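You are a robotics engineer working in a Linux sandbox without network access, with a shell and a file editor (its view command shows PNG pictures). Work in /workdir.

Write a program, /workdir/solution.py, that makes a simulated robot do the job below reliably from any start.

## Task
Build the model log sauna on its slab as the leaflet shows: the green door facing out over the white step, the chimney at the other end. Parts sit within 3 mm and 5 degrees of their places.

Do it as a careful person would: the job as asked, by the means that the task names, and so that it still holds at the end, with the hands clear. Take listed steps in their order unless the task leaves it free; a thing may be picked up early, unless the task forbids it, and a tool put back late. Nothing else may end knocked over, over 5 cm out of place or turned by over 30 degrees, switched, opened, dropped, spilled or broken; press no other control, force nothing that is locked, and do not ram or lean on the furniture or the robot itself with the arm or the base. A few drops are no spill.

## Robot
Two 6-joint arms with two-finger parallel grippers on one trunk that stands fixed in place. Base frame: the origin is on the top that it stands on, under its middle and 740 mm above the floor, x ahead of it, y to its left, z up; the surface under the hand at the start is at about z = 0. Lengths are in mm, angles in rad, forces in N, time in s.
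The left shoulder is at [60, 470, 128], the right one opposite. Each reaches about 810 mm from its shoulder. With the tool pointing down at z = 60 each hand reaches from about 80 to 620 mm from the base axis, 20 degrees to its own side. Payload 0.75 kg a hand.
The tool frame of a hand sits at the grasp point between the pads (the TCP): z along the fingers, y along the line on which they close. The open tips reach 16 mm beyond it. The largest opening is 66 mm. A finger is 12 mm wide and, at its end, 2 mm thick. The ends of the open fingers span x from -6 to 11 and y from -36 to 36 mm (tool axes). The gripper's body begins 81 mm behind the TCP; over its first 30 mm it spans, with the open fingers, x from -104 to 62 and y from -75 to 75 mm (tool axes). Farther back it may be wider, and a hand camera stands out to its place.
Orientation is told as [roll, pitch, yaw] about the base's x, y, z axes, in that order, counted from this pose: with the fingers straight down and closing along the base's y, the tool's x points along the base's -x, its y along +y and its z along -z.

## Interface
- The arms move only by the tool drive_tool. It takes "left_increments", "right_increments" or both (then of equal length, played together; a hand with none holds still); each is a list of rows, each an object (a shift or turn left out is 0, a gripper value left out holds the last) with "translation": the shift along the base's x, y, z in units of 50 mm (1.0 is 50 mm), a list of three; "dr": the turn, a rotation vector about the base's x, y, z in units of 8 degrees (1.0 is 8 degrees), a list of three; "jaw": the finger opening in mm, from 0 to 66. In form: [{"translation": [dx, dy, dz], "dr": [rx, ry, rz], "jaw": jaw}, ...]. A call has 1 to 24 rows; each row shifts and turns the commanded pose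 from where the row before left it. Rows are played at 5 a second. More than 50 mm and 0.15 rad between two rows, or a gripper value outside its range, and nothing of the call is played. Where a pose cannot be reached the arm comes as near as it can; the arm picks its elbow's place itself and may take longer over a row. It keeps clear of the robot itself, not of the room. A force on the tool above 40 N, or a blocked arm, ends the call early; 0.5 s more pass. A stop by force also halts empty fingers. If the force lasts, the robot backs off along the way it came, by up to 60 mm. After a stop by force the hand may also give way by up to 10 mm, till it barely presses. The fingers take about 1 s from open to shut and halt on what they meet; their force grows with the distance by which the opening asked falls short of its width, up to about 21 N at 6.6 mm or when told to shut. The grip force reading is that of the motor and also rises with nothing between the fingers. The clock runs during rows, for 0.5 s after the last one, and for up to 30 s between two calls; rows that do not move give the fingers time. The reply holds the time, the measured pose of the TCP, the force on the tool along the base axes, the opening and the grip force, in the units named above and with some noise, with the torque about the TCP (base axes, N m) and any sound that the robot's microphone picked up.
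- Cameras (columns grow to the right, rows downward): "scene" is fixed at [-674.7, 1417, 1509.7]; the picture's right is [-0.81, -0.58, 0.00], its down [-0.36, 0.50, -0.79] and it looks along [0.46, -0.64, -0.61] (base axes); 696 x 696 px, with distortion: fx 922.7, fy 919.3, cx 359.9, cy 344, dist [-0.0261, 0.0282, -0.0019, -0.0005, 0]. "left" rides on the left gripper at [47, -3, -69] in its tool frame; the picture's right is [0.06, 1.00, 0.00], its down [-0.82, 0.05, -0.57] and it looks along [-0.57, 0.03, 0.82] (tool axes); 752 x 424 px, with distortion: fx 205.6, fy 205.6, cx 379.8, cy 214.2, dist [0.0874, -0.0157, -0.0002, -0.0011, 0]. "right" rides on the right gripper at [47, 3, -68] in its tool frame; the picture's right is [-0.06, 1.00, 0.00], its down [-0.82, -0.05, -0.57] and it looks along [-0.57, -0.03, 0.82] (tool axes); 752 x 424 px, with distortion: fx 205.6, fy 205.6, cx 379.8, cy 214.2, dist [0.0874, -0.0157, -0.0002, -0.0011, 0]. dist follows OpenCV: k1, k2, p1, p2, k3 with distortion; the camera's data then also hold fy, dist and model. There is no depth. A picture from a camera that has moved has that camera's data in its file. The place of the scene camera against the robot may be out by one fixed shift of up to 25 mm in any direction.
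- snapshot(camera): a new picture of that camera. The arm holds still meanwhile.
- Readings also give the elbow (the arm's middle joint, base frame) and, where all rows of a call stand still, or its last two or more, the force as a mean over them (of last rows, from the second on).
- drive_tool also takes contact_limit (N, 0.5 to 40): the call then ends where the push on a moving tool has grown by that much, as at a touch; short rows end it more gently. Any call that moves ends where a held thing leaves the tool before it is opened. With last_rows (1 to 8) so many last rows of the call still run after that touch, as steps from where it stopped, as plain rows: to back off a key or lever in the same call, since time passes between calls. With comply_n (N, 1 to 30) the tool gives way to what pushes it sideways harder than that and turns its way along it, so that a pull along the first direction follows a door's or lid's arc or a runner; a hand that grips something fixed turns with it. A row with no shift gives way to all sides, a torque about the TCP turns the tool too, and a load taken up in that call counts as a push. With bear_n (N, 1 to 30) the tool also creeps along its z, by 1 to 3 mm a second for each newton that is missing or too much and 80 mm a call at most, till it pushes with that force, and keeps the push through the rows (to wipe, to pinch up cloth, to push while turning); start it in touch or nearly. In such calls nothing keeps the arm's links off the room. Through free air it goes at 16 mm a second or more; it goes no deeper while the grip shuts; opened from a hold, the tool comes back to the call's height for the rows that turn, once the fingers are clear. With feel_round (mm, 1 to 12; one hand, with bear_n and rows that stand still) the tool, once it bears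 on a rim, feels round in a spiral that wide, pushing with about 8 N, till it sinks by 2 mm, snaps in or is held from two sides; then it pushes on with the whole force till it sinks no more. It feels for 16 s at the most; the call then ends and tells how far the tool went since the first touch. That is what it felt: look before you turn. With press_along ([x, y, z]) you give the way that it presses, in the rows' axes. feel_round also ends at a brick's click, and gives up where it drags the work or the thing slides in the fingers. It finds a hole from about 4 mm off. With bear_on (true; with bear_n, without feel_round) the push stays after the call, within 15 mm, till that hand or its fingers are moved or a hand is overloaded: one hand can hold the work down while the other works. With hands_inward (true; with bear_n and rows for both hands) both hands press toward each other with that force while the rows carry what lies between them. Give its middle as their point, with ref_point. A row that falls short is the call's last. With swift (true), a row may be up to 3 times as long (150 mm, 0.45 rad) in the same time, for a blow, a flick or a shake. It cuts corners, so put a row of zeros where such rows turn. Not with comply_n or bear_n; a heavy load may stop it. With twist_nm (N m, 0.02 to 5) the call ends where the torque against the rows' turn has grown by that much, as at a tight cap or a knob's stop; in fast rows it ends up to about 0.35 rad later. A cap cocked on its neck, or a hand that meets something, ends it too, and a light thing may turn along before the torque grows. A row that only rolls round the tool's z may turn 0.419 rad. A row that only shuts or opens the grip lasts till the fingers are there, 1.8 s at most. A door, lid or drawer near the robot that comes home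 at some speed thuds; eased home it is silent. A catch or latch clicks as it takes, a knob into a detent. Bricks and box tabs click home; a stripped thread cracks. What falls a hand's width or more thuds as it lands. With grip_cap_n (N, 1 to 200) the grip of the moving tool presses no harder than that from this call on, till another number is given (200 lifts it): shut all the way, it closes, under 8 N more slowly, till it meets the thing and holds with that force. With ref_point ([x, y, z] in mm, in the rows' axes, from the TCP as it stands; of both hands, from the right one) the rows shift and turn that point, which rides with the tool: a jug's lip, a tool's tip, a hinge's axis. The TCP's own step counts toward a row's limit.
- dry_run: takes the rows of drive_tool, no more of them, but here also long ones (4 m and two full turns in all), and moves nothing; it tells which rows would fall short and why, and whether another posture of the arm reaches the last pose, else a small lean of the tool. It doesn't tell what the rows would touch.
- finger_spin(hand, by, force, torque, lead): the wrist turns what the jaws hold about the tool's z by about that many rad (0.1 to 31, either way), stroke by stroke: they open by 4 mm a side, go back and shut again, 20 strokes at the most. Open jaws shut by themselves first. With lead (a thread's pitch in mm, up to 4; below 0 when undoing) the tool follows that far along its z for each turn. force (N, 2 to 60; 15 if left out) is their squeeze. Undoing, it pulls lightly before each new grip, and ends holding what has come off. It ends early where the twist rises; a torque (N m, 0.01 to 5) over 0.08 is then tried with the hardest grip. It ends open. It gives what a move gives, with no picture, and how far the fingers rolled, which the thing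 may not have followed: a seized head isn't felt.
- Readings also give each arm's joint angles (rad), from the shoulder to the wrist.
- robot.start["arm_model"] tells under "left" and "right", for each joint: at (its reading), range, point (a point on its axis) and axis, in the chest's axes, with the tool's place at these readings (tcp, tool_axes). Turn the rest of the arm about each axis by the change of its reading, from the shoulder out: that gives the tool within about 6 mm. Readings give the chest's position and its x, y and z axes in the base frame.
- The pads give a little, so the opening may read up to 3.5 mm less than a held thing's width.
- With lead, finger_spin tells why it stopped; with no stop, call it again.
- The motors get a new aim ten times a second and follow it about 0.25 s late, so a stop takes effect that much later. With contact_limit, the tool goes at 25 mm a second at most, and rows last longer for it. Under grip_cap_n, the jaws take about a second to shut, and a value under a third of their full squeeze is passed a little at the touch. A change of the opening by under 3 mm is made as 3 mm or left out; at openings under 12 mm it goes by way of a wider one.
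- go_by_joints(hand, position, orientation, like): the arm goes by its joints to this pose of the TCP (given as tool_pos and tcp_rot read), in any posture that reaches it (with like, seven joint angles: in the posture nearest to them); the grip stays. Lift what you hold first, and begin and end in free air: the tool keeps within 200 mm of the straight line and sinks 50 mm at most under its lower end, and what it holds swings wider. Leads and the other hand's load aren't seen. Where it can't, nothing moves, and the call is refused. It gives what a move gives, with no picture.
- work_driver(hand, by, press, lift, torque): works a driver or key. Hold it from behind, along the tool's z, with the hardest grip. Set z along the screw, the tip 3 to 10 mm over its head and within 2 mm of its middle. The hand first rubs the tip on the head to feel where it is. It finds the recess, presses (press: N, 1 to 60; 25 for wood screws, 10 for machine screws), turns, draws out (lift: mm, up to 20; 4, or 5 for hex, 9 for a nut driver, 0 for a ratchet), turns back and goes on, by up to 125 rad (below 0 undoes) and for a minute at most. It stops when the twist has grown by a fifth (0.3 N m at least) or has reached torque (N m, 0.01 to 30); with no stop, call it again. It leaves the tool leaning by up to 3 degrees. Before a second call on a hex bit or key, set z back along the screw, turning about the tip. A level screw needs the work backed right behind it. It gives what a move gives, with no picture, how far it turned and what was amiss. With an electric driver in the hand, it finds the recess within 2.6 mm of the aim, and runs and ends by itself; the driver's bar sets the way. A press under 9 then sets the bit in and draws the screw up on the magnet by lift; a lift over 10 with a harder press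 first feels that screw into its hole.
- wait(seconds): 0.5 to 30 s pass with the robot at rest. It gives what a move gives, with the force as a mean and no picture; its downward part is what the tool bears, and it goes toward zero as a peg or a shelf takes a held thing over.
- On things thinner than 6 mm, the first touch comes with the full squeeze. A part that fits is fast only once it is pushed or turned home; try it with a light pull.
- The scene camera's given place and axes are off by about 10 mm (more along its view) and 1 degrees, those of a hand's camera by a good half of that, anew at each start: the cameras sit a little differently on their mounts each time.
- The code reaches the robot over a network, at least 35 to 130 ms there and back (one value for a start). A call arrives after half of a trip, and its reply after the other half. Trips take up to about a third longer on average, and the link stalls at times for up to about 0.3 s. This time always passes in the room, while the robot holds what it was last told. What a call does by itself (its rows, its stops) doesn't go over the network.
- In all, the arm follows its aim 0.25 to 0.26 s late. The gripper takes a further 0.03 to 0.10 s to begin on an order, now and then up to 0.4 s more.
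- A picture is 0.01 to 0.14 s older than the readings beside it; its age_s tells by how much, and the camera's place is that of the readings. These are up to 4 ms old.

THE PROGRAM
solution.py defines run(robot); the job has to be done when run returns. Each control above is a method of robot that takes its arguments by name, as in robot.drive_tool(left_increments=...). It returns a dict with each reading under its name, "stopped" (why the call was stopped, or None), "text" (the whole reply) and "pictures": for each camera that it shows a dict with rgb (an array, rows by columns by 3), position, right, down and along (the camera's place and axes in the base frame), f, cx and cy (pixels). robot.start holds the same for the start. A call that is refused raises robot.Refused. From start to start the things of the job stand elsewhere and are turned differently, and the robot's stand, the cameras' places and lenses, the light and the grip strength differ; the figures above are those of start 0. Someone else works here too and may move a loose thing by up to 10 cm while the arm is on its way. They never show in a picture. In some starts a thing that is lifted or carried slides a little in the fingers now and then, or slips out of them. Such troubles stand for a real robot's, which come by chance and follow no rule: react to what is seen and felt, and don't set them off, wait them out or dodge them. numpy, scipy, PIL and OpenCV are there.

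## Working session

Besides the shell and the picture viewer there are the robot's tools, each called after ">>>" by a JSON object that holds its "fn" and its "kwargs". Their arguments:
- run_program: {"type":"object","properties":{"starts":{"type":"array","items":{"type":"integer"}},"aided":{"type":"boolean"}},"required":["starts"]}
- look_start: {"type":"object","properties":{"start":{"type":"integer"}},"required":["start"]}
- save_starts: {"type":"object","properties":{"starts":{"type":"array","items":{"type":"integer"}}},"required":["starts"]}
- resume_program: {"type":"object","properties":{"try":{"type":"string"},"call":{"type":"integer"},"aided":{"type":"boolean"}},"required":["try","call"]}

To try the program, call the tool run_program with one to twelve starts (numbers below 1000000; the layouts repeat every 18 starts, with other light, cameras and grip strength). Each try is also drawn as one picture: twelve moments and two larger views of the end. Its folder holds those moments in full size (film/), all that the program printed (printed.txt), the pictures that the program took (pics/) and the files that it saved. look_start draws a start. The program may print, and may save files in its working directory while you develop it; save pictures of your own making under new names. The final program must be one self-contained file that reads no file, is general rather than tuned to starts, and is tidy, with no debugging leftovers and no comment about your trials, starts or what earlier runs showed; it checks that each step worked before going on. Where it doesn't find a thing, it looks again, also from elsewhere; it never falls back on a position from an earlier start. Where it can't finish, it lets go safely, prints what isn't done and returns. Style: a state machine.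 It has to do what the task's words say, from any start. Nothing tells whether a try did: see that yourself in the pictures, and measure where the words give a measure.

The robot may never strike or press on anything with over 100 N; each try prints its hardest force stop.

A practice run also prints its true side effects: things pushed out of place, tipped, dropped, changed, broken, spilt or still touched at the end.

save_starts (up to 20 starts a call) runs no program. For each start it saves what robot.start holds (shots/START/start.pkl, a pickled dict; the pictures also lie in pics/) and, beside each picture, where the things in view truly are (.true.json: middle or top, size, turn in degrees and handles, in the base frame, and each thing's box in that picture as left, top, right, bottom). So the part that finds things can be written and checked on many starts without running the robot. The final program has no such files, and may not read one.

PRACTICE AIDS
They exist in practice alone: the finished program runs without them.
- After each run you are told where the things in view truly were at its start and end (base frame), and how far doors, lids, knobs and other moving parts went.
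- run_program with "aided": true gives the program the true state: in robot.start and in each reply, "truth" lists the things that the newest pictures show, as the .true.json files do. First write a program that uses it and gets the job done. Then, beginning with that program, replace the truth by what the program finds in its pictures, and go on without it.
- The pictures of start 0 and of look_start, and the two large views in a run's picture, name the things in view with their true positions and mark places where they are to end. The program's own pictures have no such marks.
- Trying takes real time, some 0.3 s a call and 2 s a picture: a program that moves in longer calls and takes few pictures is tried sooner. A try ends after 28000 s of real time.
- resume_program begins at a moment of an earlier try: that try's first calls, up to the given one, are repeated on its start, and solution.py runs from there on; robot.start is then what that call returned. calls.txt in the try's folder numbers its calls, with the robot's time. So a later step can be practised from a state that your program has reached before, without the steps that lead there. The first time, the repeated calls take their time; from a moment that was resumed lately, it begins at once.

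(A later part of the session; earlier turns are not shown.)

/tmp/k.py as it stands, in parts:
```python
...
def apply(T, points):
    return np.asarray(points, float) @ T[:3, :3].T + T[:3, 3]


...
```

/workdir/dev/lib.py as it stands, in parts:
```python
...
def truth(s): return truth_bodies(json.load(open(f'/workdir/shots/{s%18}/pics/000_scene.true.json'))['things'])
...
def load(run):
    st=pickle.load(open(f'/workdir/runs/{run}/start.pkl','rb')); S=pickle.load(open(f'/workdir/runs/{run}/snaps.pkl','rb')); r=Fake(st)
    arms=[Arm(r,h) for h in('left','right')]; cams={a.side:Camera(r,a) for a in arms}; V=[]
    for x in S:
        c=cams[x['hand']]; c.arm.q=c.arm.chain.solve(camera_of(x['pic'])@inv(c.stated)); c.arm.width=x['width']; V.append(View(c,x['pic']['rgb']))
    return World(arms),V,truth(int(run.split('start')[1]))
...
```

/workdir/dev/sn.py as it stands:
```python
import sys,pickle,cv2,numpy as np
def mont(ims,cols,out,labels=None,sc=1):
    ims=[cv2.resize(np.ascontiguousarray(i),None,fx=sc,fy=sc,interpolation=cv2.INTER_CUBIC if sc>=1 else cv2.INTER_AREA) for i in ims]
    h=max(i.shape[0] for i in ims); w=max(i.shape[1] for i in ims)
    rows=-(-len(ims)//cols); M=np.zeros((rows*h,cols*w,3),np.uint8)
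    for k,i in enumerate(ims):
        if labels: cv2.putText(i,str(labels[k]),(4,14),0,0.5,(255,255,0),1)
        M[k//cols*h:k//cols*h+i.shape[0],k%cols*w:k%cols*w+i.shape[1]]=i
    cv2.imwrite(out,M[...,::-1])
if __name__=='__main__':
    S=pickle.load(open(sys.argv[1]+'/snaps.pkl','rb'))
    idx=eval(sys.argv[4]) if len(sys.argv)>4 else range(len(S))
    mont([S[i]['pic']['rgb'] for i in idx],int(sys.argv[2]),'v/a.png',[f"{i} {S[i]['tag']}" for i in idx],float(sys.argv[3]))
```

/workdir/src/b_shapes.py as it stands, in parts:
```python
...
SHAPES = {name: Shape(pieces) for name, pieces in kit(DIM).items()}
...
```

```bash
cd /workdir; cat src/c_edges.py src/d_kin.py
```

```text
# ---------------------------------------------------------------- outlines in pictures

# Each material's brightness, red-to-green and green-to-blue ratio, as logarithms.
COLOURS = np.array([(4.85, .18, .29), (4.4, .38, .33), (5.2, .12, .25), (4.4, -.06, -.14), (5.4, 0, -.02),
                    (4.4, -.55, .3), (4.65, 0, -.02), (4.1, .6, .15), (4.8, 0, 0), (3.7, 0, 0), (3.4, .03, .05)])
TO_COLOUR = np.array([(1 / 3, 1 / 3, 1 / 3), (1, -1, 0), (0, 1, -1)])
SHADING = np.diag([.3, .04, .06]) ** 2 + np.outer([0, .04, .06], [0, .04, .06])
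BLACK_LEVEL = 12.


class Lens:
    def __init__(self, picture):
        self.focal, self.centre = np.array([picture['f'], picture['fy']]), np.array([picture['cx'], picture['cy']])
        self.dist, self.size = np.array(picture['dist'], float), np.array(picture['rgb'].shape[1::-1])
        matrix = np.array([[self.focal[0], 0, self.centre[0]], [0, self.focal[1], self.centre[1]], [0, 0, 1]])
        grid = np.stack(np.meshgrid(*[np.arange(1.5, n, 4) for n in self.size]), -1)
        until = (cv2.TERM_CRITERIA_COUNT, 50, 0)
        plane = cv2.undistortPointsIter(grid.reshape(-1, 1, 2), matrix, self.dist, None, None, until).reshape(grid.shape)
        self.rays = np.dstack([plane, np.ones(grid.shape[:2])])
        self.widest = (plane ** 2).sum(-1).max()

    def project(self, points):
        """Pixels of points in the camera's frame; far off the picture for those it cannot see."""
        x, y = np.moveaxis(points[..., :2] / np.maximum(points[..., 2:], 1e-6), -1, 0)
        k1, k2, p1, p2, k3 = self.dist
        r2 = x * x + y * y
        gain = 1 + r2 * (k1 + r2 * (k2 + r2 * k3))
        bent = np.stack([x * gain + 2 * p1 * x * y + p2 * (r2 + 2 * x * x), y * gain + p1 * (r2 + 2 * y * y) + 2 * p2 * x * y], -1)
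        return np.where((r2 < self.widest)[..., None], bent * self.focal + self.centre, -1e4)


def sample(image, pixels, border=0):
    """The image's values at any pixels, and the border value outside it."""
    listed = pixels.reshape(-1, 2).astype(np.float32)
    padded = np.resize(listed, (len(listed) // 512 + 1, 512, 2))
    values = cv2.remap(image, padded, None, cv2.INTER_LINEAR, borderValue=(border,) * 4)
    return values.reshape(-1, *image.shape[2:])[:len(listed)].reshape(pixels.shape[:-1] + image.shape[2:])


def cast(scene, rays):
    """First hit of each ray among the (shape, pose in the camera's frame) of a scene."""
    depth, material = np.full(len(rays), np.inf), np.full(len(rays), TABLE)
    normal, index = np.zeros((len(rays), 3)), np.full(len(rays), -1)
    for k, (shape, T) in enumerate(scene):
        d, m, n = shape.cast(inv(T)[:3, 3], rays @ T[:3, :3])
        hit = d < depth
        depth[hit], material[hit], normal[hit], index[hit] = d[hit], m[hit], n[hit] @ T[:3, :3].T, k
    return depth, material, normal, index


class Outline:
    """Points on the visible edges of some members of a scene, and the materials on both sides."""

    def __init__(self, lens, clear, scene, members, spacing=5.):
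        columns = []
        for k in members:
            shape, T = scene[k]
            a, b = shape.points[shape.ends.T]
            facing = np.einsum('efk,ek->ef', shape.normals, inv(T)[:3, 3] - a) > 0
            edges = np.flatnonzero((facing[:, 0] != facing[:, 1]) | (facing[:, 0] & shape.sharp))
            length = np.linalg.norm(b - a, axis=1)[edges]
            counts = np.where(length > 2.4, np.ceil(length / 1.2), 0).astype(int)
            edge = np.repeat(edges, counts)
            share = np.concatenate([np.zeros(0)] + [(np.arange(n) + 0.5) / n for n in counts])
            local = a[edge] + share[:, None] * (b - a)[edge]
            columns.append((np.full(len(edge), k), edge, share, local, apply(T, local), unit(b - a)[edge] @ T[:3, :3].T))
        self.member, self.edge, self.share, self.local, self.point, self.along = map(np.concatenate, zip(*columns))
        self.pixel = lens.project(self.point)
        self.tangent = (lens.project(self.point + 0.05 * self.along) - self.pixel) / 0.05
        stride = 1.2 * np.linalg.norm(self.tangent, axis=1)
        seen = (self.pixel > 0).all(1) & (self.pixel < lens.size - 1).all(1) & (stride > 0.15) & (stride < 100)
        travelled = np.cumsum(np.where(seen, stride, 0)) // spacing
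        self.keep(seen & (np.diff(travelled, prepend=-1) > 0))
        self.keep(sample(clear, self.pixel) > 0.99)
        self.tangent = unit(self.tangent)
        self.normal = self.tangent[:, ::-1] * (1, -1)
        across = unit(np.cross(self.point, self.along))
        rate = ((lens.project(self.point + 0.05 * across) - self.pixel) * self.normal).sum(1) / 0.05
        rate = np.where(abs(rate) > 1e-3, rate, 1e-3)[:, None]
        self.across, self.sight = across / rate, across * rate
        sides = [cast(scene, self.point + s * 0.04 * self.across) for s in (-1, 1)]
        depth, self.material, normal, index = (np.stack(pair, 1) for pair in zip(*sides))
        distance = np.linalg.norm(self.point, axis=1)
        behind = (depth.clip(0, 9) - 1) * distance[:, None]
        near = np.minimum(behind[:, 0], behind[:, 1])
        self.step = abs(behind[:, 0] - behind[:, 1]) > 3
        differ = self.step | (self.material[:, 0] != self.material[:, 1]) | ((normal[:, 0] * normal[:, 1]).sum(1) < 0.65)
        own = ((index == self.member[:, None]) & (behind < 9)).any(1)
        self.keep((near > -1.5) & own & differ)

    def keep(self, chosen):
        vars(self).update({name: column[chosen] for name, column in vars(self).items()})

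    def responses(self, image, clear, reach):
        """Colours and edge strength along each point's normal, in steps of one pixel."""
        offsets = np.arange(-reach - 3, reach + 4)
        line = self.pixel[:, None] + offsets[:, None] * self.normal[:, None]
        profile = sum(sample(image, line + t * self.tangent[:, None], 100) for t in (-1.5, 0, 1.5)) / 3
        slope = profile[:, 2:] - profile[:, :-2]
        level = (profile[:, 2:] + profile[:, :-2]) / 2
        change = COLOURS[self.material[:, 1]] - COLOURS[self.material[:, 0]]
        same = self.material[:, 0] == self.material[:, 1]
        change[same] = (0.4, 0, 0)
        axis = change @ np.linalg.inv(SHADING)
        axis = (axis / (axis * change).sum(1, keepdims=True)) @ TO_COLOUR
        strength = np.einsum('nkc,nc->nk', slope / level, axis)
        strength[same] = abs(strength[same])
        free = sample(clear, line) > 0.99
        return slope, level, axis, same, np.where(free[:, 2:] & free[:, :-2], strength, 0)

    def match(self, image, clear, reach):
        """Finds each point's edge within its reach (pixels): sets its miss, its weight and its plane of sight."""
        reach = np.broadcast_to(reach, len(self.point))[:, None]
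        widest = int(np.ceil(reach.max(initial=1)))
        slope, level, axis, same, strength = self.responses(image, clear, widest)
        offsets, rows = np.arange(-widest, widest + 1), np.arange(len(strength))
        inner = strength[:, 2:-2]
        peaks = inner.clip(0, 1) * (inner >= strength[:, 1:-3]) * (inner >= strength[:, 3:-1]) * (abs(offsets) <= reach + 0.5)
        best = (peaks * np.exp(-0.5 * (offsets / (0.8 * reach)) ** 2)).argmax(1)
        window = slope[rows[:, None], best[:, None] + np.arange(5)] / level[rows, best + 2][:, None]
        fine = np.einsum('nkc,nc->nk', window, axis)
        fine *= np.sign(fine[:, 2:3])
        top = fine[:, 1:4].argmax(1) + 1
        left, middle, right = (fine[rows, top + k] for k in (-1, 0, 1))
        vertex = (0.5 * (left - right) / np.minimum(left - 2 * middle + right, -1e-6)).clip(-0.7, 0.7)
        self.offset = offsets[best] + top - 2 + vertex
        self.worth = np.where(same, 0.3, 1)
        self.weight = ((peaks[rows, best] - 0.1) / 0.2).clip(0, 1) * self.worth
        sight = unit(np.cross(self.point + self.offset[:, None] * self.across, self.along))
        self.sight = sight / (sight * self.across).sum(1, keepdims=True)
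        self.miss = (self.sight * self.point).sum(1)

    def slopes(self):
        """How each point's miss changes as its thing steps along and about the camera's axes."""
        return np.c_[self.sight, np.cross(self.point, self.sight)]


# ---------------------------------------------------------------- arm kinematics

JOINTS = [0, 1, 3, 4, 5, 6]
DOWN = np.diag([-1., 1., -1., 1.])


class Chain:
    """Kinematics of one arm, taken from the robot's own description of it."""

    def __init__(self, start, side):
        model = start['arm_model'][side]
        chest = pose(start['chest position'])
        axes, points = unit(np.array(model['axis'])[JOINTS]), apply(chest, np.array(model['point'])[JOINTS])
        self.limits = np.array(model['range'])[JOINTS]
        T, zero_axes, zero_points = np.eye(4), [], []
        for axis, point, angle in zip(axes, points, np.array(model['at'])[JOINTS]):
            zero_axes.append(T[:3, :3] @ axis)
            zero_points.append(apply(T, point))
            T = T @ pose(point) @ pose(turn=-angle * axis) @ pose(-point)
        self.sign = np.round(np.sum(zero_axes, axis=1))
        self.shoulder = zero_points[1].round()
        self.upper = (zero_points[2] - self.shoulder) * (1, 0, 1)
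        self.fore = np.linalg.norm(zero_points[4] - zero_points[2])
        self.hand = np.linalg.norm(apply(chest, model['tcp']) - points[4])

    def frames(self, q):
        """The frame of each joint and, last, of the tool."""
        T, frames = np.eye(4), []
        offsets = [self.shoulder, (0, 0, 0), self.upper, (0, 0, self.fore), (0, 0, 0), (0, 0, 0)]
        for offset, axis, angle in zip(offsets, np.eye(3)[[2, 1, 1, 2, 1, 2]], q * self.sign):
            T = T @ pose(offset, axis * angle)
            frames.append(T)
        return frames + [T @ pose((0, 0, self.hand))]

    def tool(self, q):
        return self.frames(q)[-1]

    def jacobian(self, q):
        """The tool's step, in its own frame, for a turn of each joint."""
        *joints, tool = self.frames(q)
        return np.array([adjoint(inv(tool) @ T)[:, 3 + k] * s for T, k, s in zip(joints, (2, 1, 1, 2, 1, 2), self.sign)]).T

    def slack(self, T):
        """How far the wrist could still be stretched out at this tool pose."""
        return np.linalg.norm(self.upper) + self.fore - np.linalg.norm(T[:3, 3] - self.hand * T[:3, 2] - self.shoulder)

    def solve(self, T):
        """Joint angles, elbow up, that reach the pose or come nearest to it."""
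        wrist = T[:3, 3] - self.hand * T[:3, 2] - self.shoulder
        upper, far = np.linalg.norm(self.upper), np.linalg.norm(wrist)
        heading, lean = np.arctan2(wrist[1], wrist[0]), np.arctan2(np.hypot(*wrist[:2]), wrist[2])
        first = lean - np.arccos(np.clip((far ** 2 + upper ** 2 - self.fore ** 2) / (2 * far * upper), -1, 1))
        second = lean + np.arccos(np.clip((far ** 2 - upper ** 2 + self.fore ** 2) / (2 * far * self.fore), -1, 1))
        M = (pose(turn=(0, 0, heading)) @ pose(turn=(0, second, 0)))[:3, :3].T @ T[:3, :3]
        shoulder = first - np.arctan2(self.upper[0], self.upper[2])
        return self.sign * [heading, shoulder, second - shoulder, np.arctan2(M[1, 2], M[0, 2]),
                            np.arccos(np.clip(M[2, 2], -1, 1)), np.arctan2(M[2, 1], -M[2, 0])]


def read_tool(reply, side):
    return pose(reply[side + '_tool_pos'], Rotation.from_euler('xyz', reply[side + '_tcp_rot']).as_matrix()) @ DOWN
```

```bash
cd /workdir; cat src/e_arm.py src/f_world.py
```

```text
# ---------------------------------------------------------------- moving an arm

PLAY = np.array([4.5, 12, 6, 1.5, 1.5, 4]) / 1000      # how far each joint trails its command, rad
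SCATTER = np.array([.7, 2, 3, 2.5, 2.5, 3]) / 1000     # how exactly it makes a small step, rad
SLIP = np.array([1.4, 2.5, 3.5, 4, 4, 4]) / 1000     # a joint that has moved this far is sliding, rad
SAG = 9.                                               # how far the tool hangs below its command, mm
OPEN = 66.


class Stopped(Exception):
    """A move ended early: the tool met something or lost what it held."""


def between(A, B, share):
    """The pose that lies this share of the straight way from A to B."""
    turn = pose(turn=share * rotvec(B @ inv(A)))[:3, :3]
    return pose(A[:3, 3] + share * (B[:3, 3] - A[:3, 3]), turn @ A[:3, :3])


def gap(A, B):
    """Shift and turn from A to B along the world's axes."""
    return np.r_[B[:3, 3] - A[:3, 3], rotvec(B @ inv(A))]


def raised(T, height):
    return pose((0, 0, height)) @ T


class Arm:
    """One arm. Poses are true poses in the world; the errors of its readings are learnt from pictures."""

    def __init__(self, robot, side):
        self.robot, self.side, self.sign = robot, side, 1 if side == 'left' else -1
        self.chain = Chain(robot.start, side)
        self.aim = read_tool(robot.start, side)
        self.errors, self.lead = np.zeros(23), np.zeros(6)
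        self.take(robot.start)

    def take(self, reply):
        self.q = self.chain.solve(read_tool(reply, self.side))
        self.width = reply[self.side + '_gripper_width']

    def ends(self):
        """The errors at the shoulder and at the tool."""
        shoulder = pose(self.chain.shoulder)
        return shoulder @ nudge(np.r_[self.errors[6:11], 0]) @ inv(shoulder), nudge(self.errors[11:17] + self.errors[17:])

    def tool(self, q=None):
        base, tip = self.ends()
        return base @ self.chain.tool((self.q if q is None else q) + self.errors[:6]) @ tip

    def sensitivity(self, q):
        """The tool's step, in its own frame, for a change of each error."""
        at_shoulder = adjoint(inv(self.tool(q)) @ pose(self.chain.shoulder))[:, :5]
        return np.hstack([self.chain.jacobian(q + self.errors[:6]), at_shoulder, np.eye(6), np.eye(6)])

    def joints(self, T):
        base, tip = self.ends()
        return self.chain.solve(inv(base) @ T @ inv(tip)) - self.errors[:6]

    def slack(self, T):
        """Reach to spare at this pose, both for the true arm and for its command."""
        base, tip = self.ends()
        return min(self.chain.slack(inv(base) @ T @ inv(tip)), self.chain.slack(self.chain.tool(self.joints(T))))

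    def drive(self, aims, jaw=None, still=0, **options):
        """Plays commanded poses, cut into rows that the robot accepts."""
        rows, q, aimed = [], self.q, self.chain.solve(self.aim)
        for A, B in zip([self.aim] + aims, aims):
            step = gap(A, B)
            count = int(max(np.linalg.norm(step[:3]) / 45, np.linalg.norm(step[3:]) / 0.14)) + 1
            rows += [dict(translation=(step[:3] / 50 / count).tolist(), dr=(step[3:] / np.radians(8) / count).tolist())] * count
        rows += [dict(translation=[0, 0, 0])] * still
        if jaw is not None:
            rows[0] = dict(rows[0], jaw=float(jaw))
        self.aim = aims[-1] if aims else self.aim
        for first in range(0, len(rows), 24):
            reply = self.robot.drive_tool(**{self.side + '_increments': rows[first:first + 24]}, **options)
            self.take(reply)
            if reply['stopped']:
                self.aim, self.lead = read_tool(reply, self.side), np.zeros(6)
                raise Stopped(reply['stopped'])
        moved = self.q - q
        self.lead = self.lead + self.chain.solve(self.aim) - aimed - moved
        sliding = np.where(abs(moved) > 0.02, 1, np.sign(moved) == np.sign(self.lead)) * abs(moved) > SLIP
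        self.lead = np.where(sliding, np.sign(moved) * PLAY, self.lead)

    def travel(self, poses, **options):
        """A long, quick move; it ends within about a centimetre."""
        self.drive([raised(self.chain.tool(self.joints(T)), SAG) for T in poses], **options)
        self.lead = self.lead / 2

    def aims_for(self, steps):
        """Commands for these joint steps from here; each begins by taking up the joints' play."""
        heading = np.sign(steps[-1])
        onward = heading * np.maximum(PLAY - heading * self.lead, np.where(abs(steps[-1]) < SLIP, SLIP / 2, 0))
        way = np.where(heading != 0, onward, self.lead.clip(-0.6 * PLAY, 0.6 * PLAY) - self.lead)
        return [self.chain.tool(self.chain.solve(self.aim) + way + step) for step in steps]

    def glide(self, T, stride=12., **options):
        """A short, straight move; it ends within a few millimetres."""
        here = self.tool()
        count = int(np.linalg.norm(gap(here, T)[:3]) / stride) + 1
        self.drive(self.aims_for([self.joints(between(here, T, (k + 1) / count)) - self.q for k in range(count)]), **options)

    def settle(self, T, within, point=(0, 0, 0), tries=12):
        """Brings a point of the tool to its place in T, within (x, y, z, roll, pitch, yaw); tells whether it got there."""
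        for _ in range(tries):
            here = self.tool() @ pose(point)
            miss = gap(here, T @ pose(point)) / within
            if abs(miss).max() < 1:
                return True
            J = adjoint(pose(turn=here[:3, :3]) @ pose(-np.array(point))) @ self.chain.jacobian(self.q) / np.c_[within]
            self.drive(self.aims_for([self.best_step(J, miss)]))
        return False

    def best_step(self, J, miss):
        """The step that is likely to leave the least of the miss; joints that would only add scatter stay still."""
        choices = []
        for used in list(itertools.product((False, True), repeat=6))[1:]:
            step, used = np.zeros(6), np.array(used)
            step[used] = np.linalg.lstsq(J[:, used], miss, rcond=None)[0]
            scatter = used * (SCATTER + 0.1 * (PLAY - np.sign(step) * self.lead).clip(0) + 0.03 * abs(step))
            choices.append((((J @ step - miss) ** 2).sum() + ((J * scatter) ** 2).sum(), step.tolist()))
        return np.array(min(choices)[1])

    def above(self, T, height):
        """The pose from which the shoulder alone lowers the tool by this height into T."""
        return self.tool(self.joints(T) - self.dip(T, height))

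    def dip(self, T, height):
        return np.eye(6)[1] * height / np.hypot(*(T[:2, 3] - self.chain.shoulder[:2]))

    def lower(self, height):
        """Lowers the tool by the shoulder alone, so that the other joints stay where friction holds them."""
        count = int(abs(height) / 4) + 1
        self.drive(self.aims_for([self.dip(self.tool(), height * (k + 1) / count) for k in range(count)]))

    def jaws(self, width, still=4, **options):
        self.drive([], jaw=width, still=still, **options)


# ---------------------------------------------------------------- what is known of the world

def spread(shift, lift, tilt, turn):
    """Standard deviations of a pose, from mm (level, up) and degrees (tilt, turn)."""
    return np.r_[shift, shift, lift, np.radians([tilt, tilt, turn])]


ARM_SPREAD = np.r_[np.radians([1.2, .6, .8, 2.5, 2.5, 2.5]), 6, 6, 2, np.radians([.3, .3]), spread(1, 1.2, .25, .1)]
VIEW_SPREAD = spread(.35, .35, .15, .08)
MOUNT_SPREAD = np.r_[3.5, 3.5, 7, .006, .006, .006]
LYING = spread(3, .1, .2, 2)


def camera_of(picture):
    U, _, V = np.linalg.svd(np.c_[picture['right'], picture['down'], picture['along']])
    return pose(picture['position'], U @ V)


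class Camera:
    """A hand camera. Its true place on the gripper is found from the fingers' outline."""

    def __init__(self, robot, arm):
        picture = robot.start['pictures'][arm.side]
        self.robot, self.arm, self.lens = robot, arm, Lens(picture)
        self.mount = self.stated = inv(read_tool(robot.start, arm.side)) @ camera_of(picture)
        self.calibrate([(picture['rgb'], arm.width)])

    def calibrate(self, shots):
        shapes, everywhere = [finger(-1), finger(1)], np.ones(self.lens.size[::-1], np.float32)
        for reach in (25, 25, 20, 12, 8, 5, 4, 3, 3):
            H = np.diag(3 / MOUNT_SPREAD ** 2)
            g = H @ step_of(inv(self.stated) @ self.mount)
            for rgb, width in shots:
                outline = Outline(self.lens, everywhere, self.fingers(shapes, width), [0, 1], 3)
                ends = np.sort([shapes[k].ends[edge] for k, edge in zip(outline.member, outline.edge)])
                outline.keep((ends[:, 1] - ends[:, 0] == 1) & np.isin(ends[:, 0], (0, 1, 3)) & (outline.local[:, 2] > -17))
                outline.match(rgb.astype(np.float32) + BLACK_LEVEL, everywhere, reach)
                J, weight = -outline.slopes(), outline.weight / (1 + (4 * outline.miss / reach) ** 2)
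                H, g = H + J.T @ (J * weight[:, None]), g + J.T @ (weight * outline.miss)
            self.mount = self.mount @ nudge(-np.linalg.solve(H, g))

    def fingers(self, shapes, width):
        return [(shape, inv(self.mount) @ pose((0, s * width / 2, 0))) for shape, s in zip(shapes, (-1, 1))]

    def clear(self, width):
        """1 where the fingers leave the view free."""
        rays = self.lens.rays
        free = np.isinf(cast(self.fingers(WHOLE_FINGERS, width), rays.reshape(-1, 3))[0]).reshape(rays.shape[:2])
        free = cv2.resize(free.astype(np.float32), tuple(self.lens.size)) > 0.5
        return cv2.erode(free.astype(np.float32), np.ones((5, 5)))

    def shoot(self):
        picture = self.robot.snapshot(camera=self.arm.side)['pictures'][self.arm.side]
        self.arm.q = self.arm.chain.solve(camera_of(picture) @ inv(self.stated))
        return View(self, picture['rgb'])


class View:
    """A picture with the state of the arm that took it."""

    def __init__(self, camera, rgb):
        self.camera, self.arm, self.lens = camera, camera.arm, camera.lens
        self.rgb, self.q, self.width = rgb, camera.arm.q, camera.arm.width
        self.clear = camera.clear(self.width)

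    def image(self):
        return self.rgb.astype(np.float32) + BLACK_LEVEL

    def pose(self):
        return self.arm.tool(self.q) @ self.camera.mount


class Body:
    """A thing. Its pose is kept against its parent: the table (None), the slab or an arm."""

    def __init__(self, kind):
        self.kind, self.shape = kind, SHAPES[kind]
        self.parent = self.local = None

    def pose(self):
        if isinstance(self.parent, Arm):
            return self.parent.tool() @ self.local
        return self.parent.pose() @ self.local if self.parent else self.local


class World:
    """The poses of all things and the errors of both arms, with their joint covariance."""

    def __init__(self, arms):
        self.arms = arms
        self.slab, self.leaflet = Body('slab'), Body('leaflet')
        self.parts = [Body(kind) for kind, count in KIT.items() for _ in range(count)]
        owners = arms + [self.slab, self.leaflet] + self.parts
        ends = np.cumsum([0] + [len(owner.errors) if owner in arms else 6 for owner in owners])
        self.rows = {owner: np.arange(a, b) for owner, a, b in zip(owners, ends, ends[1:])}
        self.cov = np.zeros((ends[-1], ends[-1]))
        for arm in arms:
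            self.doubt(self.rows[arm][:-6], ARM_SPREAD)

    def known(self):
        return [body for body in [self.slab, self.leaflet] + self.parts if body.local is not None]

    def doubt(self, rows, deviations):
        self.cov[rows], self.cov[:, rows] = 0, 0
        self.cov[rows, rows] = deviations ** 2

    def put(self, body, local, deviations, parent=None):
        body.parent, body.local = parent, local
        self.doubt(self.rows[body], deviations)

    def loosen(self, body, deviations):
        self.cov[self.rows[body], self.rows[body]] += deviations ** 2

    def deviations(self, body):
        return np.sqrt(self.cov[self.rows[body], self.rows[body]])

    def state(self):
        return [arm.errors for arm in self.arms], [(body, body.local) for body in self.known()], self.cov.copy()

    def restore(self, state, step=None):
        """Goes back to a state, and on from there by a step."""
        step = np.zeros(len(self.cov)) if step is None else step
        for arm, errors in zip(self.arms, state[0]):
            arm.errors = errors + step[self.rows[arm]]
        for body, local in state[1]:
            body.local = local @ nudge(step[self.rows[body]])
        self.cov = state[2].copy()

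    def trace(self, view, members):
        """The members' outline in a view, and the function that gives its slopes against the whole state."""
        eye = inv(view.pose())
        bodies = self.known()
        poses = [eye @ body.pose() for body in bodies]
        outline = Outline(view.lens, view.clear, [(body.shape, T) for body, T in zip(bodies, poses)], [bodies.index(m) for m in members])
        outline.body = np.array(bodies, object)[outline.member]
        by_arm = adjoint(inv(view.camera.mount)) @ view.arm.sensitivity(view.q)

        def slopes():
            J, in_camera = np.zeros((len(outline.point), len(self.cov))), outline.slopes()
            for body in members:
                own = np.flatnonzero(outline.body == body)
                J[np.ix_(own, self.rows[body])] = in_camera[own] @ adjoint(eye @ body.pose())
                if body.parent is self.slab:
                    J[np.ix_(own, self.rows[self.slab])] = in_camera[own] @ adjoint(eye @ self.slab.pose())
                if body.parent is not view.arm:
                    J[np.ix_(own, self.rows[view.arm])] = -in_camera[own] @ by_arm
            return J
        return outline, slopes

    def fit(self, view, members, widest=30.):
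        """Updates all that is known from the members' edges in a view. Tells how well each of them fits, from 0 to 1."""
        view.arm.errors = np.r_[view.arm.errors[:-6], np.zeros(6)]
        self.doubt(self.rows[view.arm][-6:], VIEW_SPREAD)
        before, image, step = self.state(), view.image(), np.zeros(len(self.cov))
        share, rounds_left = 1., 2
        while rounds_left:
            outline, slopes = self.trace(view, members)
            J = slopes()
            reach = (share * np.minimum(2.5 * np.sqrt(((J @ self.cov) * J).sum(1).clip(0)), widest)).clip(2.5)
            outline.match(image, view.clear, reach)
            J, scale = slopes(), np.maximum(0.7, reach / 3)
            weight = outline.weight / (scale ** 2 + outline.miss ** 2) / 6
            H = J.T @ (J * weight[:, None])
            after = np.linalg.solve(np.eye(len(H)) + self.cov @ H, self.cov)
            step = after @ (H @ step - J.T @ (weight * outline.miss))
            self.restore(before, step)
            share, rounds_left = share * 0.65, rounds_left - (reach.max(initial=0) < 3)
        self.cov = (after + after.T) / 2
        self.outline = outline
        found = outline.weight * (abs(outline.miss) < 1.6)
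        pulls = {body: J[:, self.rows[body][[0, 1, 5]]].T ** 2 for body in members}
        return {body: ((pull @ found) / (pull @ outline.worth + 1e-9)).min() for body, pull in pulls.items()}
```

```bash
cd /workdir; cat dev/lib.py dev/ex6.py dev/cal1.py
```

```text
import pickle,sys,json,time,glob
exec(''.join(open(f).read() for f in sorted(glob.glob('/workdir/src/[a-h]_*.py'))))
np.set_printoptions(precision=2,suppress=True,linewidth=200)
sys.path.insert(0,'/workdir/dev')
from sn import mont
KIND={'slate slab':'slab','long log':'long','short log':'short','door log':'door','gable':'gable','ridge beam':'beam','model roof':'roof','model chimney':'chimney'}
REST={'long':11.7,'short':11.7,'door':11.7,'beam':8.5}
def truth_bodies(things):
    out=[]
    for t in things:
        k=KIND.get(t['name'])
        if k:
            T=flat(t['centre'][0],t['centre'][1],REST.get(k,0),np.radians(t['yaw']))
            if k=='door': T=T@pose((0,1.5,0))
            out.append([k,T])
    return out
def truth(s): return truth_bodies(json.load(open(f'/workdir/shots/{s%18}/pics/000_scene.true.json'))['things'])
def cam_pose(p):
    U,_,V=np.linalg.svd(np.c_[p['right'],p['down'],p['along']]); return pose(p['position'],U@V)
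def prep(p): return p['rgb'].astype(np.float32)+BLACK_LEVEL
def draw(rgb,o,sc=2,crop=None,gain=1.3):
    im=cv2.resize((255*(rgb/255.)**(1/gain)).astype(np.uint8),None,fx=sc,fy=sc,interpolation=cv2.INTER_CUBIC)
    for i in range(len(o.pixel)):
        p=(o.pixel[i]+.5)*sc-.5
        w=o.weight[i] if hasattr(o,'weight') else 1
        if hasattr(o,'offset') and w>0:
            q=p+o.offset[i]*o.normal[i]*sc; cv2.line(im,tuple(np.round(p*16).astype(int).tolist()),tuple(np.round(q*16).astype(int).tolist()),(255,0,255),1,cv2.LINE_8,4)
        cv2.circle(im,tuple(np.round(p*16).astype(int).tolist()),16,(0,255,0) if w>.5 else (0,255,255) if w>0 else (255,0,0),-1,cv2.LINE_8,4)
    if crop: im=im[crop[1]*sc:crop[3]*sc,crop[0]*sc:crop[2]*sc]
    return np.ascontiguousarray(im)
FD=dict(z1=-25.,x0=6.,x1=14.,x0b=6.,x1b=14.,t0=2.,t1=17.,i1=0.,tz=16.)
def finger_pieces(d,s=1):
    return [(FINGER,[(x,s*y,d['tz']) for x in(-d['x0b'],d['x0']) for y in(0,d['t0'])]+[(x,s*y,d['z1']) for x in(-d['x1b'],d['x1']) for y in(d['i1'],d['t1'])])]
WF={s:whole_finger(s) for s in(-1,1)}
def clear_mask(lens,M,w):
    d=cast([(WF[s],inv(M)@pose((0,s*w/2,0))) for s in(-1,1)],lens.rays.reshape(-1,3))[0].reshape(lens.rays.shape[:2])
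    m=cv2.resize(np.isinf(d).astype(np.float32),tuple(lens.size),interpolation=cv2.INTER_LINEAR)
    return cv2.erode((m>0.5).astype(np.float32),np.ones((5,5)))

class Fake:
    def __init__(s,start): s.start=start
def load(run):
    st=pickle.load(open(f'/workdir/runs/{run}/start.pkl','rb')); S=pickle.load(open(f'/workdir/runs/{run}/snaps.pkl','rb')); r=Fake(st)
    arms=[Arm(r,h) for h in('left','right')]; cams={a.side:Camera(r,a) for a in arms}; V=[]
    for x in S:
        c=cams[x['hand']]; c.arm.q=c.arm.chain.solve(camera_of(x['pic'])@inv(c.stated)); c.arm.width=x['width']; V.append(View(c,x['pic']['rgb']))
    return World(arms),V,truth(int(run.split('start')[1]))
SURVEYS=sorted(p.split('/')[-2] for p in glob.glob('/workdir/runs/*/start.pkl'))
import pickle
np.set_printoptions(precision=1,suppress=True,linewidth=200)
LOG=open('log.txt','w'); SN=[]; ST=[]
def say(*a): print(*a,file=LOG,flush=True)
def go(a,T):
    q0,q1=a.q,a.joints(T); z0=a.tool()[2,3]; n=int(max(abs(q1-q0).max()/.12,np.linalg.norm(gap(a.tool(),T)[:3])/35))+1; Ts=[]
    for k in range(1,n+1):
        X=a.tool(q0+(q1-q0)*k/n); X[2,3]=z0+(T[2,3]-z0)*k/n; Ts.append(X)
    a.travel(Ts,still=1)
def snap(a):
    w=a.robot.wait(seconds=.5); a.take(w); o=a.robot.snapshot(camera=a.side); SN.append(dict(hand=a.side,pic=o['pictures'][a.side],q=a.q,width=a.width,tag=''))
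VIEWS=[(230,60,220,0,0),(290,70,170,-90,0),(260,30,150,90,0),(380,110,200,0,0),(480,260,250,0,0),(500,450,250,0,15),(330,330,260,0,0),(330,500,260,-90,0),(170,250,260,0,0)]
def run(robot):
    A=[Arm(robot,h) for h in('left','right')]; rng=np.random.default_rng(0)
    try:
        for a in A: go(a,flat(230,a.sign*470,250,0)@DOWN)
        for a in A:
            for x,y,z,yaw,p in VIEWS: go(a,flat(x,a.sign*y,z,a.sign*np.radians(yaw))@pose(turn=(0,-np.radians(p),0))@DOWN); snap(a)
            if TEST:
              d=a.drive; cnt=[0]
              def dd(*x,**k):
                cnt[0]+=1; c0,q0,l0,T0=a.chain.solve(a.aim),a.q,a.lead,a.tool(); d(*x,**k); ST.append((a.side,cnt[0],c0,a.chain.solve(a.aim),q0,a.q,l0,T0,a.tool(),x[0]))
              a.drive=dd; go(a,flat(280,a.sign*60,130,0)@DOWN); n=0
              while n<8:
                T=flat(rng.uniform(200,400),rng.uniform(-80,80),rng.uniform(70,110),rng.choice([0,1.57,-1.57]))@pose(turn=(0,rng.choice([0,-.4,.4]),0))@DOWN
                if a.slack(raised(T,30))<10 or abs(a.joints(T)[5])>2.9: continue
                n+=1; u=np.r_[1,1,1,57,57,57]; go(a,raised(T,30)); say('slack',round(a.slack(T)),'travel',gap(a.tool(),raised(T,30))*u)
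                P=a.above(T,6); a.glide(P); say(' glide',gap(a.tool(),P)*u); cnt[0]=0
                ok=a.settle(P,np.r_[.7,.7,2,.02,.02,.008]); say(' settle',ok,cnt[0],gap(a.tool(),P)*u)
                for z in(0,-4): X=a.above(T,z); a.lower(a.tool()[2,3]-X[2,3]); say(' down',gap(a.tool(),X)*u)
                a.glide(raised(T,30)); say(' up',gap(a.tool(),raised(T,30))*u)
              go(a,flat(280,a.sign*100,200,0)@DOWN)
            go(a,flat(230,a.sign*470,250,0)@DOWN)
    finally: pickle.dump(ST,open('steps.pkl','wb')); pickle.dump(SN,open('snaps.pkl','wb')); pickle.dump(robot.start,open('start.pkl','wb'))
exec(open('dev/lib.py').read())
for run in SURVEYS:
    t=time.time(); W,V,B=load(run); W.put(W.slab,B[0][1],spread(.3,.1,.05,.2))
    out=[]
    for v in V: out.append(W.fit(v,[W.slab],40)[W.slab])
    print(run,np.array(out),round(time.time()-t,1))
    for p,(k,T) in zip(W.parts,sorted(B[1:],key=lambda b:list(KIT).index(b[0]))): W.put(p,T,spread(.5,.1,.2,.4))
    R=[W.fit(v,W.known()) for v in V]; print(np.array([r[W.slab] for r in R]),round(time.time()-t,1)); print(np.array([max(r[p] for r in R) for p in W.parts]))
    for a in W.arms: print(np.degrees(a.errors[:6]),a.errors[6:9],a.errors[11:14])
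    pickle.dump([a.errors for a in W.arms],open(f'runs/{run}/errors.pkl','wb'))
```

View /workdir/start0/pics/000_scene.png

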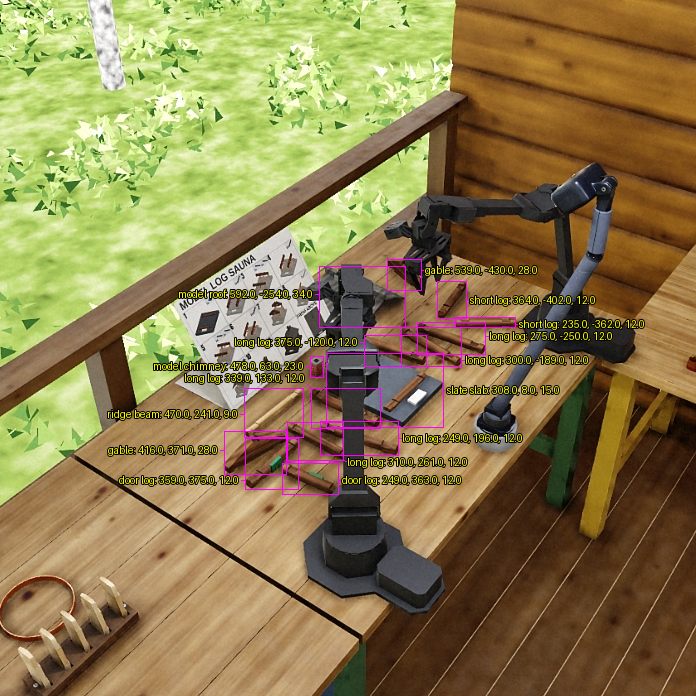

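```bash
cd /workdir; cat dev/sn.py dev/reach.py; ls v; python3 - <<'E'
import json
t=json.load(open('shots/0/pics/000_scene.true.json'))
print(t.keys())
for x in t['things']: print({k:v for k,v in x.items()})
E
```

```text
import sys,pickle,cv2,numpy as np
def mont(ims,cols,out,labels=None,sc=1):
    ims=[cv2.resize(np.ascontiguousarray(i),None,fx=sc,fy=sc,interpolation=cv2.INTER_CUBIC if sc>=1 else cv2.INTER_AREA) for i in ims]
    h=max(i.shape[0] for i in ims); w=max(i.shape[1] for i in ims)
    rows=-(-len(ims)//cols); M=np.zeros((rows*h,cols*w,3),np.uint8)
    for k,i in enumerate(ims):
        if labels: cv2.putText(i,str(labels[k]),(4,14),0,0.5,(255,255,0),1)
        M[k//cols*h:k//cols*h+i.shape[0],k%cols*w:k%cols*w+i.shape[1]]=i
    cv2.imwrite(out,M[...,::-1])
if __name__=='__main__':
    S=pickle.load(open(sys.argv[1]+'/snaps.pkl','rb'))
    idx=eval(sys.argv[4]) if len(sys.argv)>4 else range(len(S))
    mont([S[i]['pic']['rgb'] for i in idx],int(sys.argv[2]),'v/a.png',[f"{i} {S[i]['tag']}" for i in idx],float(sys.argv[3]))
exec(open('dev/lib.py').read())
st=pickle.load(open('shots/0/start.pkl','rb')); CH={h:Chain(st,h) for h in('left','right')}
q=np.pi/2
PL=dict(long=[flat(s*55,8,78,q) for s in(-1,1)],door=[flat(0,-62,66,0)],short=[flat(0,78,66,0)],gable=[flat(0,8+s*70,78.3,0) for s in(-1,1)],beam=[flat(0,8,125.4,q)],roof=[flat(0,8,88,0)],chimney=[flat(0,60,143,0)])
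GZ=dict(long=7,door=7,short=7,gable=42,beam=10,roof=68,chimney=40); HOV=dict(long=25,door=25,short=25,gable=25,beam=30,roof=30,chimney=30)
for s in range(18):
    B=truth(s); slab=B[0][1]; out=[]
    for kind in PL:
      for P in PL[kind]:
        res={}
        for lim in(0,15,30):
          best=(-999,)
          for k,T in B:
            if k!=kind: continue
            for h,ch in CH.items():
              for sym in {'door':[0],'roof':[0],'chimney':[0,1,2,3]}.get(kind,[0,2]):
                for turn in {'roof':[1,3],'chimney':[0,1,2,3]}.get(kind,[0,2]):
                  for tilt in {0,-lim,lim,lim/2,-lim/2}:
                    G=flat(0,0,GZ[kind],turn*q)@pose(turn=(0,np.radians(tilt),0))@DOWN
                    m=min(ch.slack(pose((0,0,40))@T@G),ch.slack(pose((0,0,HOV[kind]))@slab@P@flat(0,0,0,sym*q)@G))
                    best=max(best,(m,h[0]))
          res[lim]=best
        if res[0][0]<15: out.append(f"{kind}{res[30][1]} "+'/'.join('%d'%res[l][0] for l in res))
    print(s,slab[:2,3].astype(int),int(np.degrees(yaw_of(slab))),'; '.join(out))
print(CH['left'].limits,CH['left'].sign)
a.png
b.png
scenes0.png
scenes1.png
dict_keys(['time_s', 'things'])
{'name': 'slate slab', 'centre': [308.0, 8.0, 15.0], 'size': [180.0, 230.0, 30.0], 'yaw': -90.0, 'tilt': 0, 'foot_top_z': [0.0, 30.0], 'box': [326, 353, 443, 427]}
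{'name': 'long log', 'centre': [339.0, 133.0, 12.0], 'size': [190.0, 20.0, 23.0], 'yaw': 1.0, 'tilt': 0, 'foot_top_z': [0.0, 23.0], 'box': [311, 388, 380, 428]}
{'name': 'long log', 'centre': [375.0, -120.0, 12.0], 'size': [190.0, 20.0, 23.0], 'yaw': 6.0, 'tilt': 0, 'foot_top_z': [0.0, 23.0], 'box': [364, 335, 426, 366]}
{'name': 'door log', 'centre': [249.0, 363.0, 12.0], 'size': [160.0, 23.0, 23.0], 'yaw': 6.0, 'tilt': 0, 'foot_top_z': [0.0, 23.0], 'box': [282, 463, 338, 494]}
{'name': 'short log', 'centre': [235.0, -362.0, 12.0], 'size': [160.0, 20.0, 23.0], 'yaw': 37.0, 'tilt': 0, 'foot_top_z': [0.0, 23.0], 'box': [455, 317, 515, 327]}
{'name': 'long log', 'centre': [249.0, 196.0, 12.0], 'size': [190.0, 20.0, 23.0], 'yaw': 12.0, 'tilt': 0, 'foot_top_z': [0.0, 23.0], 'box': [320, 421, 398, 455]}
{'name': 'long log', 'centre': [300.0, -189.0, 12.0], 'size': [190.0, 20.0, 23.0], 'yaw': -8.0, 'tilt': 0, 'foot_top_z': [0.0, 23.0], 'box': [401, 327, 461, 366]}
{'name': 'door log', 'centre': [359.0, 375.0, 12.0], 'size': [160.0, 23.0, 23.0], 'yaw': -90.0, 'tilt': 0, 'foot_top_z': [0.0, 23.0], 'box': [245, 438, 298, 489]}
{'name': 'short log', 'centre': [364.0, -402.0, 12.0], 'size': [160.0, 20.0, 23.0], 'yaw': -81.0, 'tilt': 0, 'foot_top_z': [0.0, 23.0], 'box': [437, 281, 466, 318]}
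{'name': 'long log', 'centre': [310.0, 261.0, 12.0], 'size': [190.0, 20.0, 23.0], 'yaw': 0.0, 'tilt': 0, 'foot_top_z': [0.0, 23.0], 'box': [287, 422, 343, 460]}
{'name': 'long log', 'centre': [275.0, -250.0, 12.0], 'size': [190.0, 20.0, 23.0], 'yaw': 5.0, 'tilt': 0, 'foot_top_z': [0.0, 23.0], 'box': [417, 322, 485, 354]}
{'name': 'gable', 'centre': [416.0, 371.0, 28.0], 'size': [160.0, 20.0, 55.0], 'yaw': -103.0, 'tilt': 0, 'foot_top_z': [0.0, 55.0], 'box': [224, 431, 286, 474]}
{'name': 'gable', 'centre': [539.0, -430.0, 28.0], 'size': [160.0, 20.0, 55.0], 'yaw': 158.0, 'tilt': 0, 'foot_top_z': [0.0, 55.0], 'box': [387, 259, 421, 290]}
{'name': 'ridge beam', 'centre': [470.0, 241.0, 9.0], 'size': [190.0, 14.0, 17.0], 'yaw': -92.0, 'tilt': 0, 'foot_top_z': [0.0, 17.0], 'box': [244, 388, 303, 437]}
{'name': 'model roof', 'centre': [592.0, -254.0, 34.0], 'size': [184.0, 210.0, 69.0], 'yaw': -93.0, 'tilt': 0, 'foot_top_z': [0.0, 69.0], 'box': [319, 266, 405, 327]}
{'name': 'model chimney', 'centre': [478.0, 63.0, 23.0], 'size': [24.0, 24.0, 46.0], 'yaw': 79.0, 'tilt': 0, 'foot_top_z': [0.0, 46.0], 'box': [310, 356, 323, 377]}
```

```bash
cd /workdir; export OMP_NUM_THREADS=1 OPENBLAS_NUM_THREADS=1; python3 dev/sn.py runs/010_start28 3 0.7; cat > dev/lay.py <<'E'
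exec(open('dev/lib.py').read())
ims=[]
for s in range(18):
    im=np.full((400,600,3),255,np.uint8)
    for k,T in truth(s):
        sh=SHAPES[k]; c=apply(T,[(x,y,0) for x,y in[(sh.low[0],sh.low[1]),(sh.high[0],sh.low[1]),(sh.high[0],sh.high[1]),(sh.low[0],sh.high[1])]])
        px=np.c_[280-c[:,1]/2.3,380-c[:,0]/2.3].round().astype(np.int32)
        cv2.fillPoly(im,[px],dict(slab=(90,100,130),long=(150,80,40),short=(220,130,60),door=(30,160,60),gable=(200,40,200),beam=(220,200,120),roof=(130,130,130),chimney=(255,0,0))[k])
    cv2.rectangle(im,(0,0),(599,399),(0,0,0)); cv2.putText(im,str(s),(10,390),0,.8,(0,0,0),2); cv2.circle(im,(280,380),20,(0,0,0))
    for y in(-470,470): cv2.circle(im,(int(280-y/2.3),int(380-60/2.3)),20,(0,0,0))
    ims.append(im)
mont(ims,4,'v/b.png',sc=.7)
E
python3 dev/lay.py
```

```text
(no output)
```

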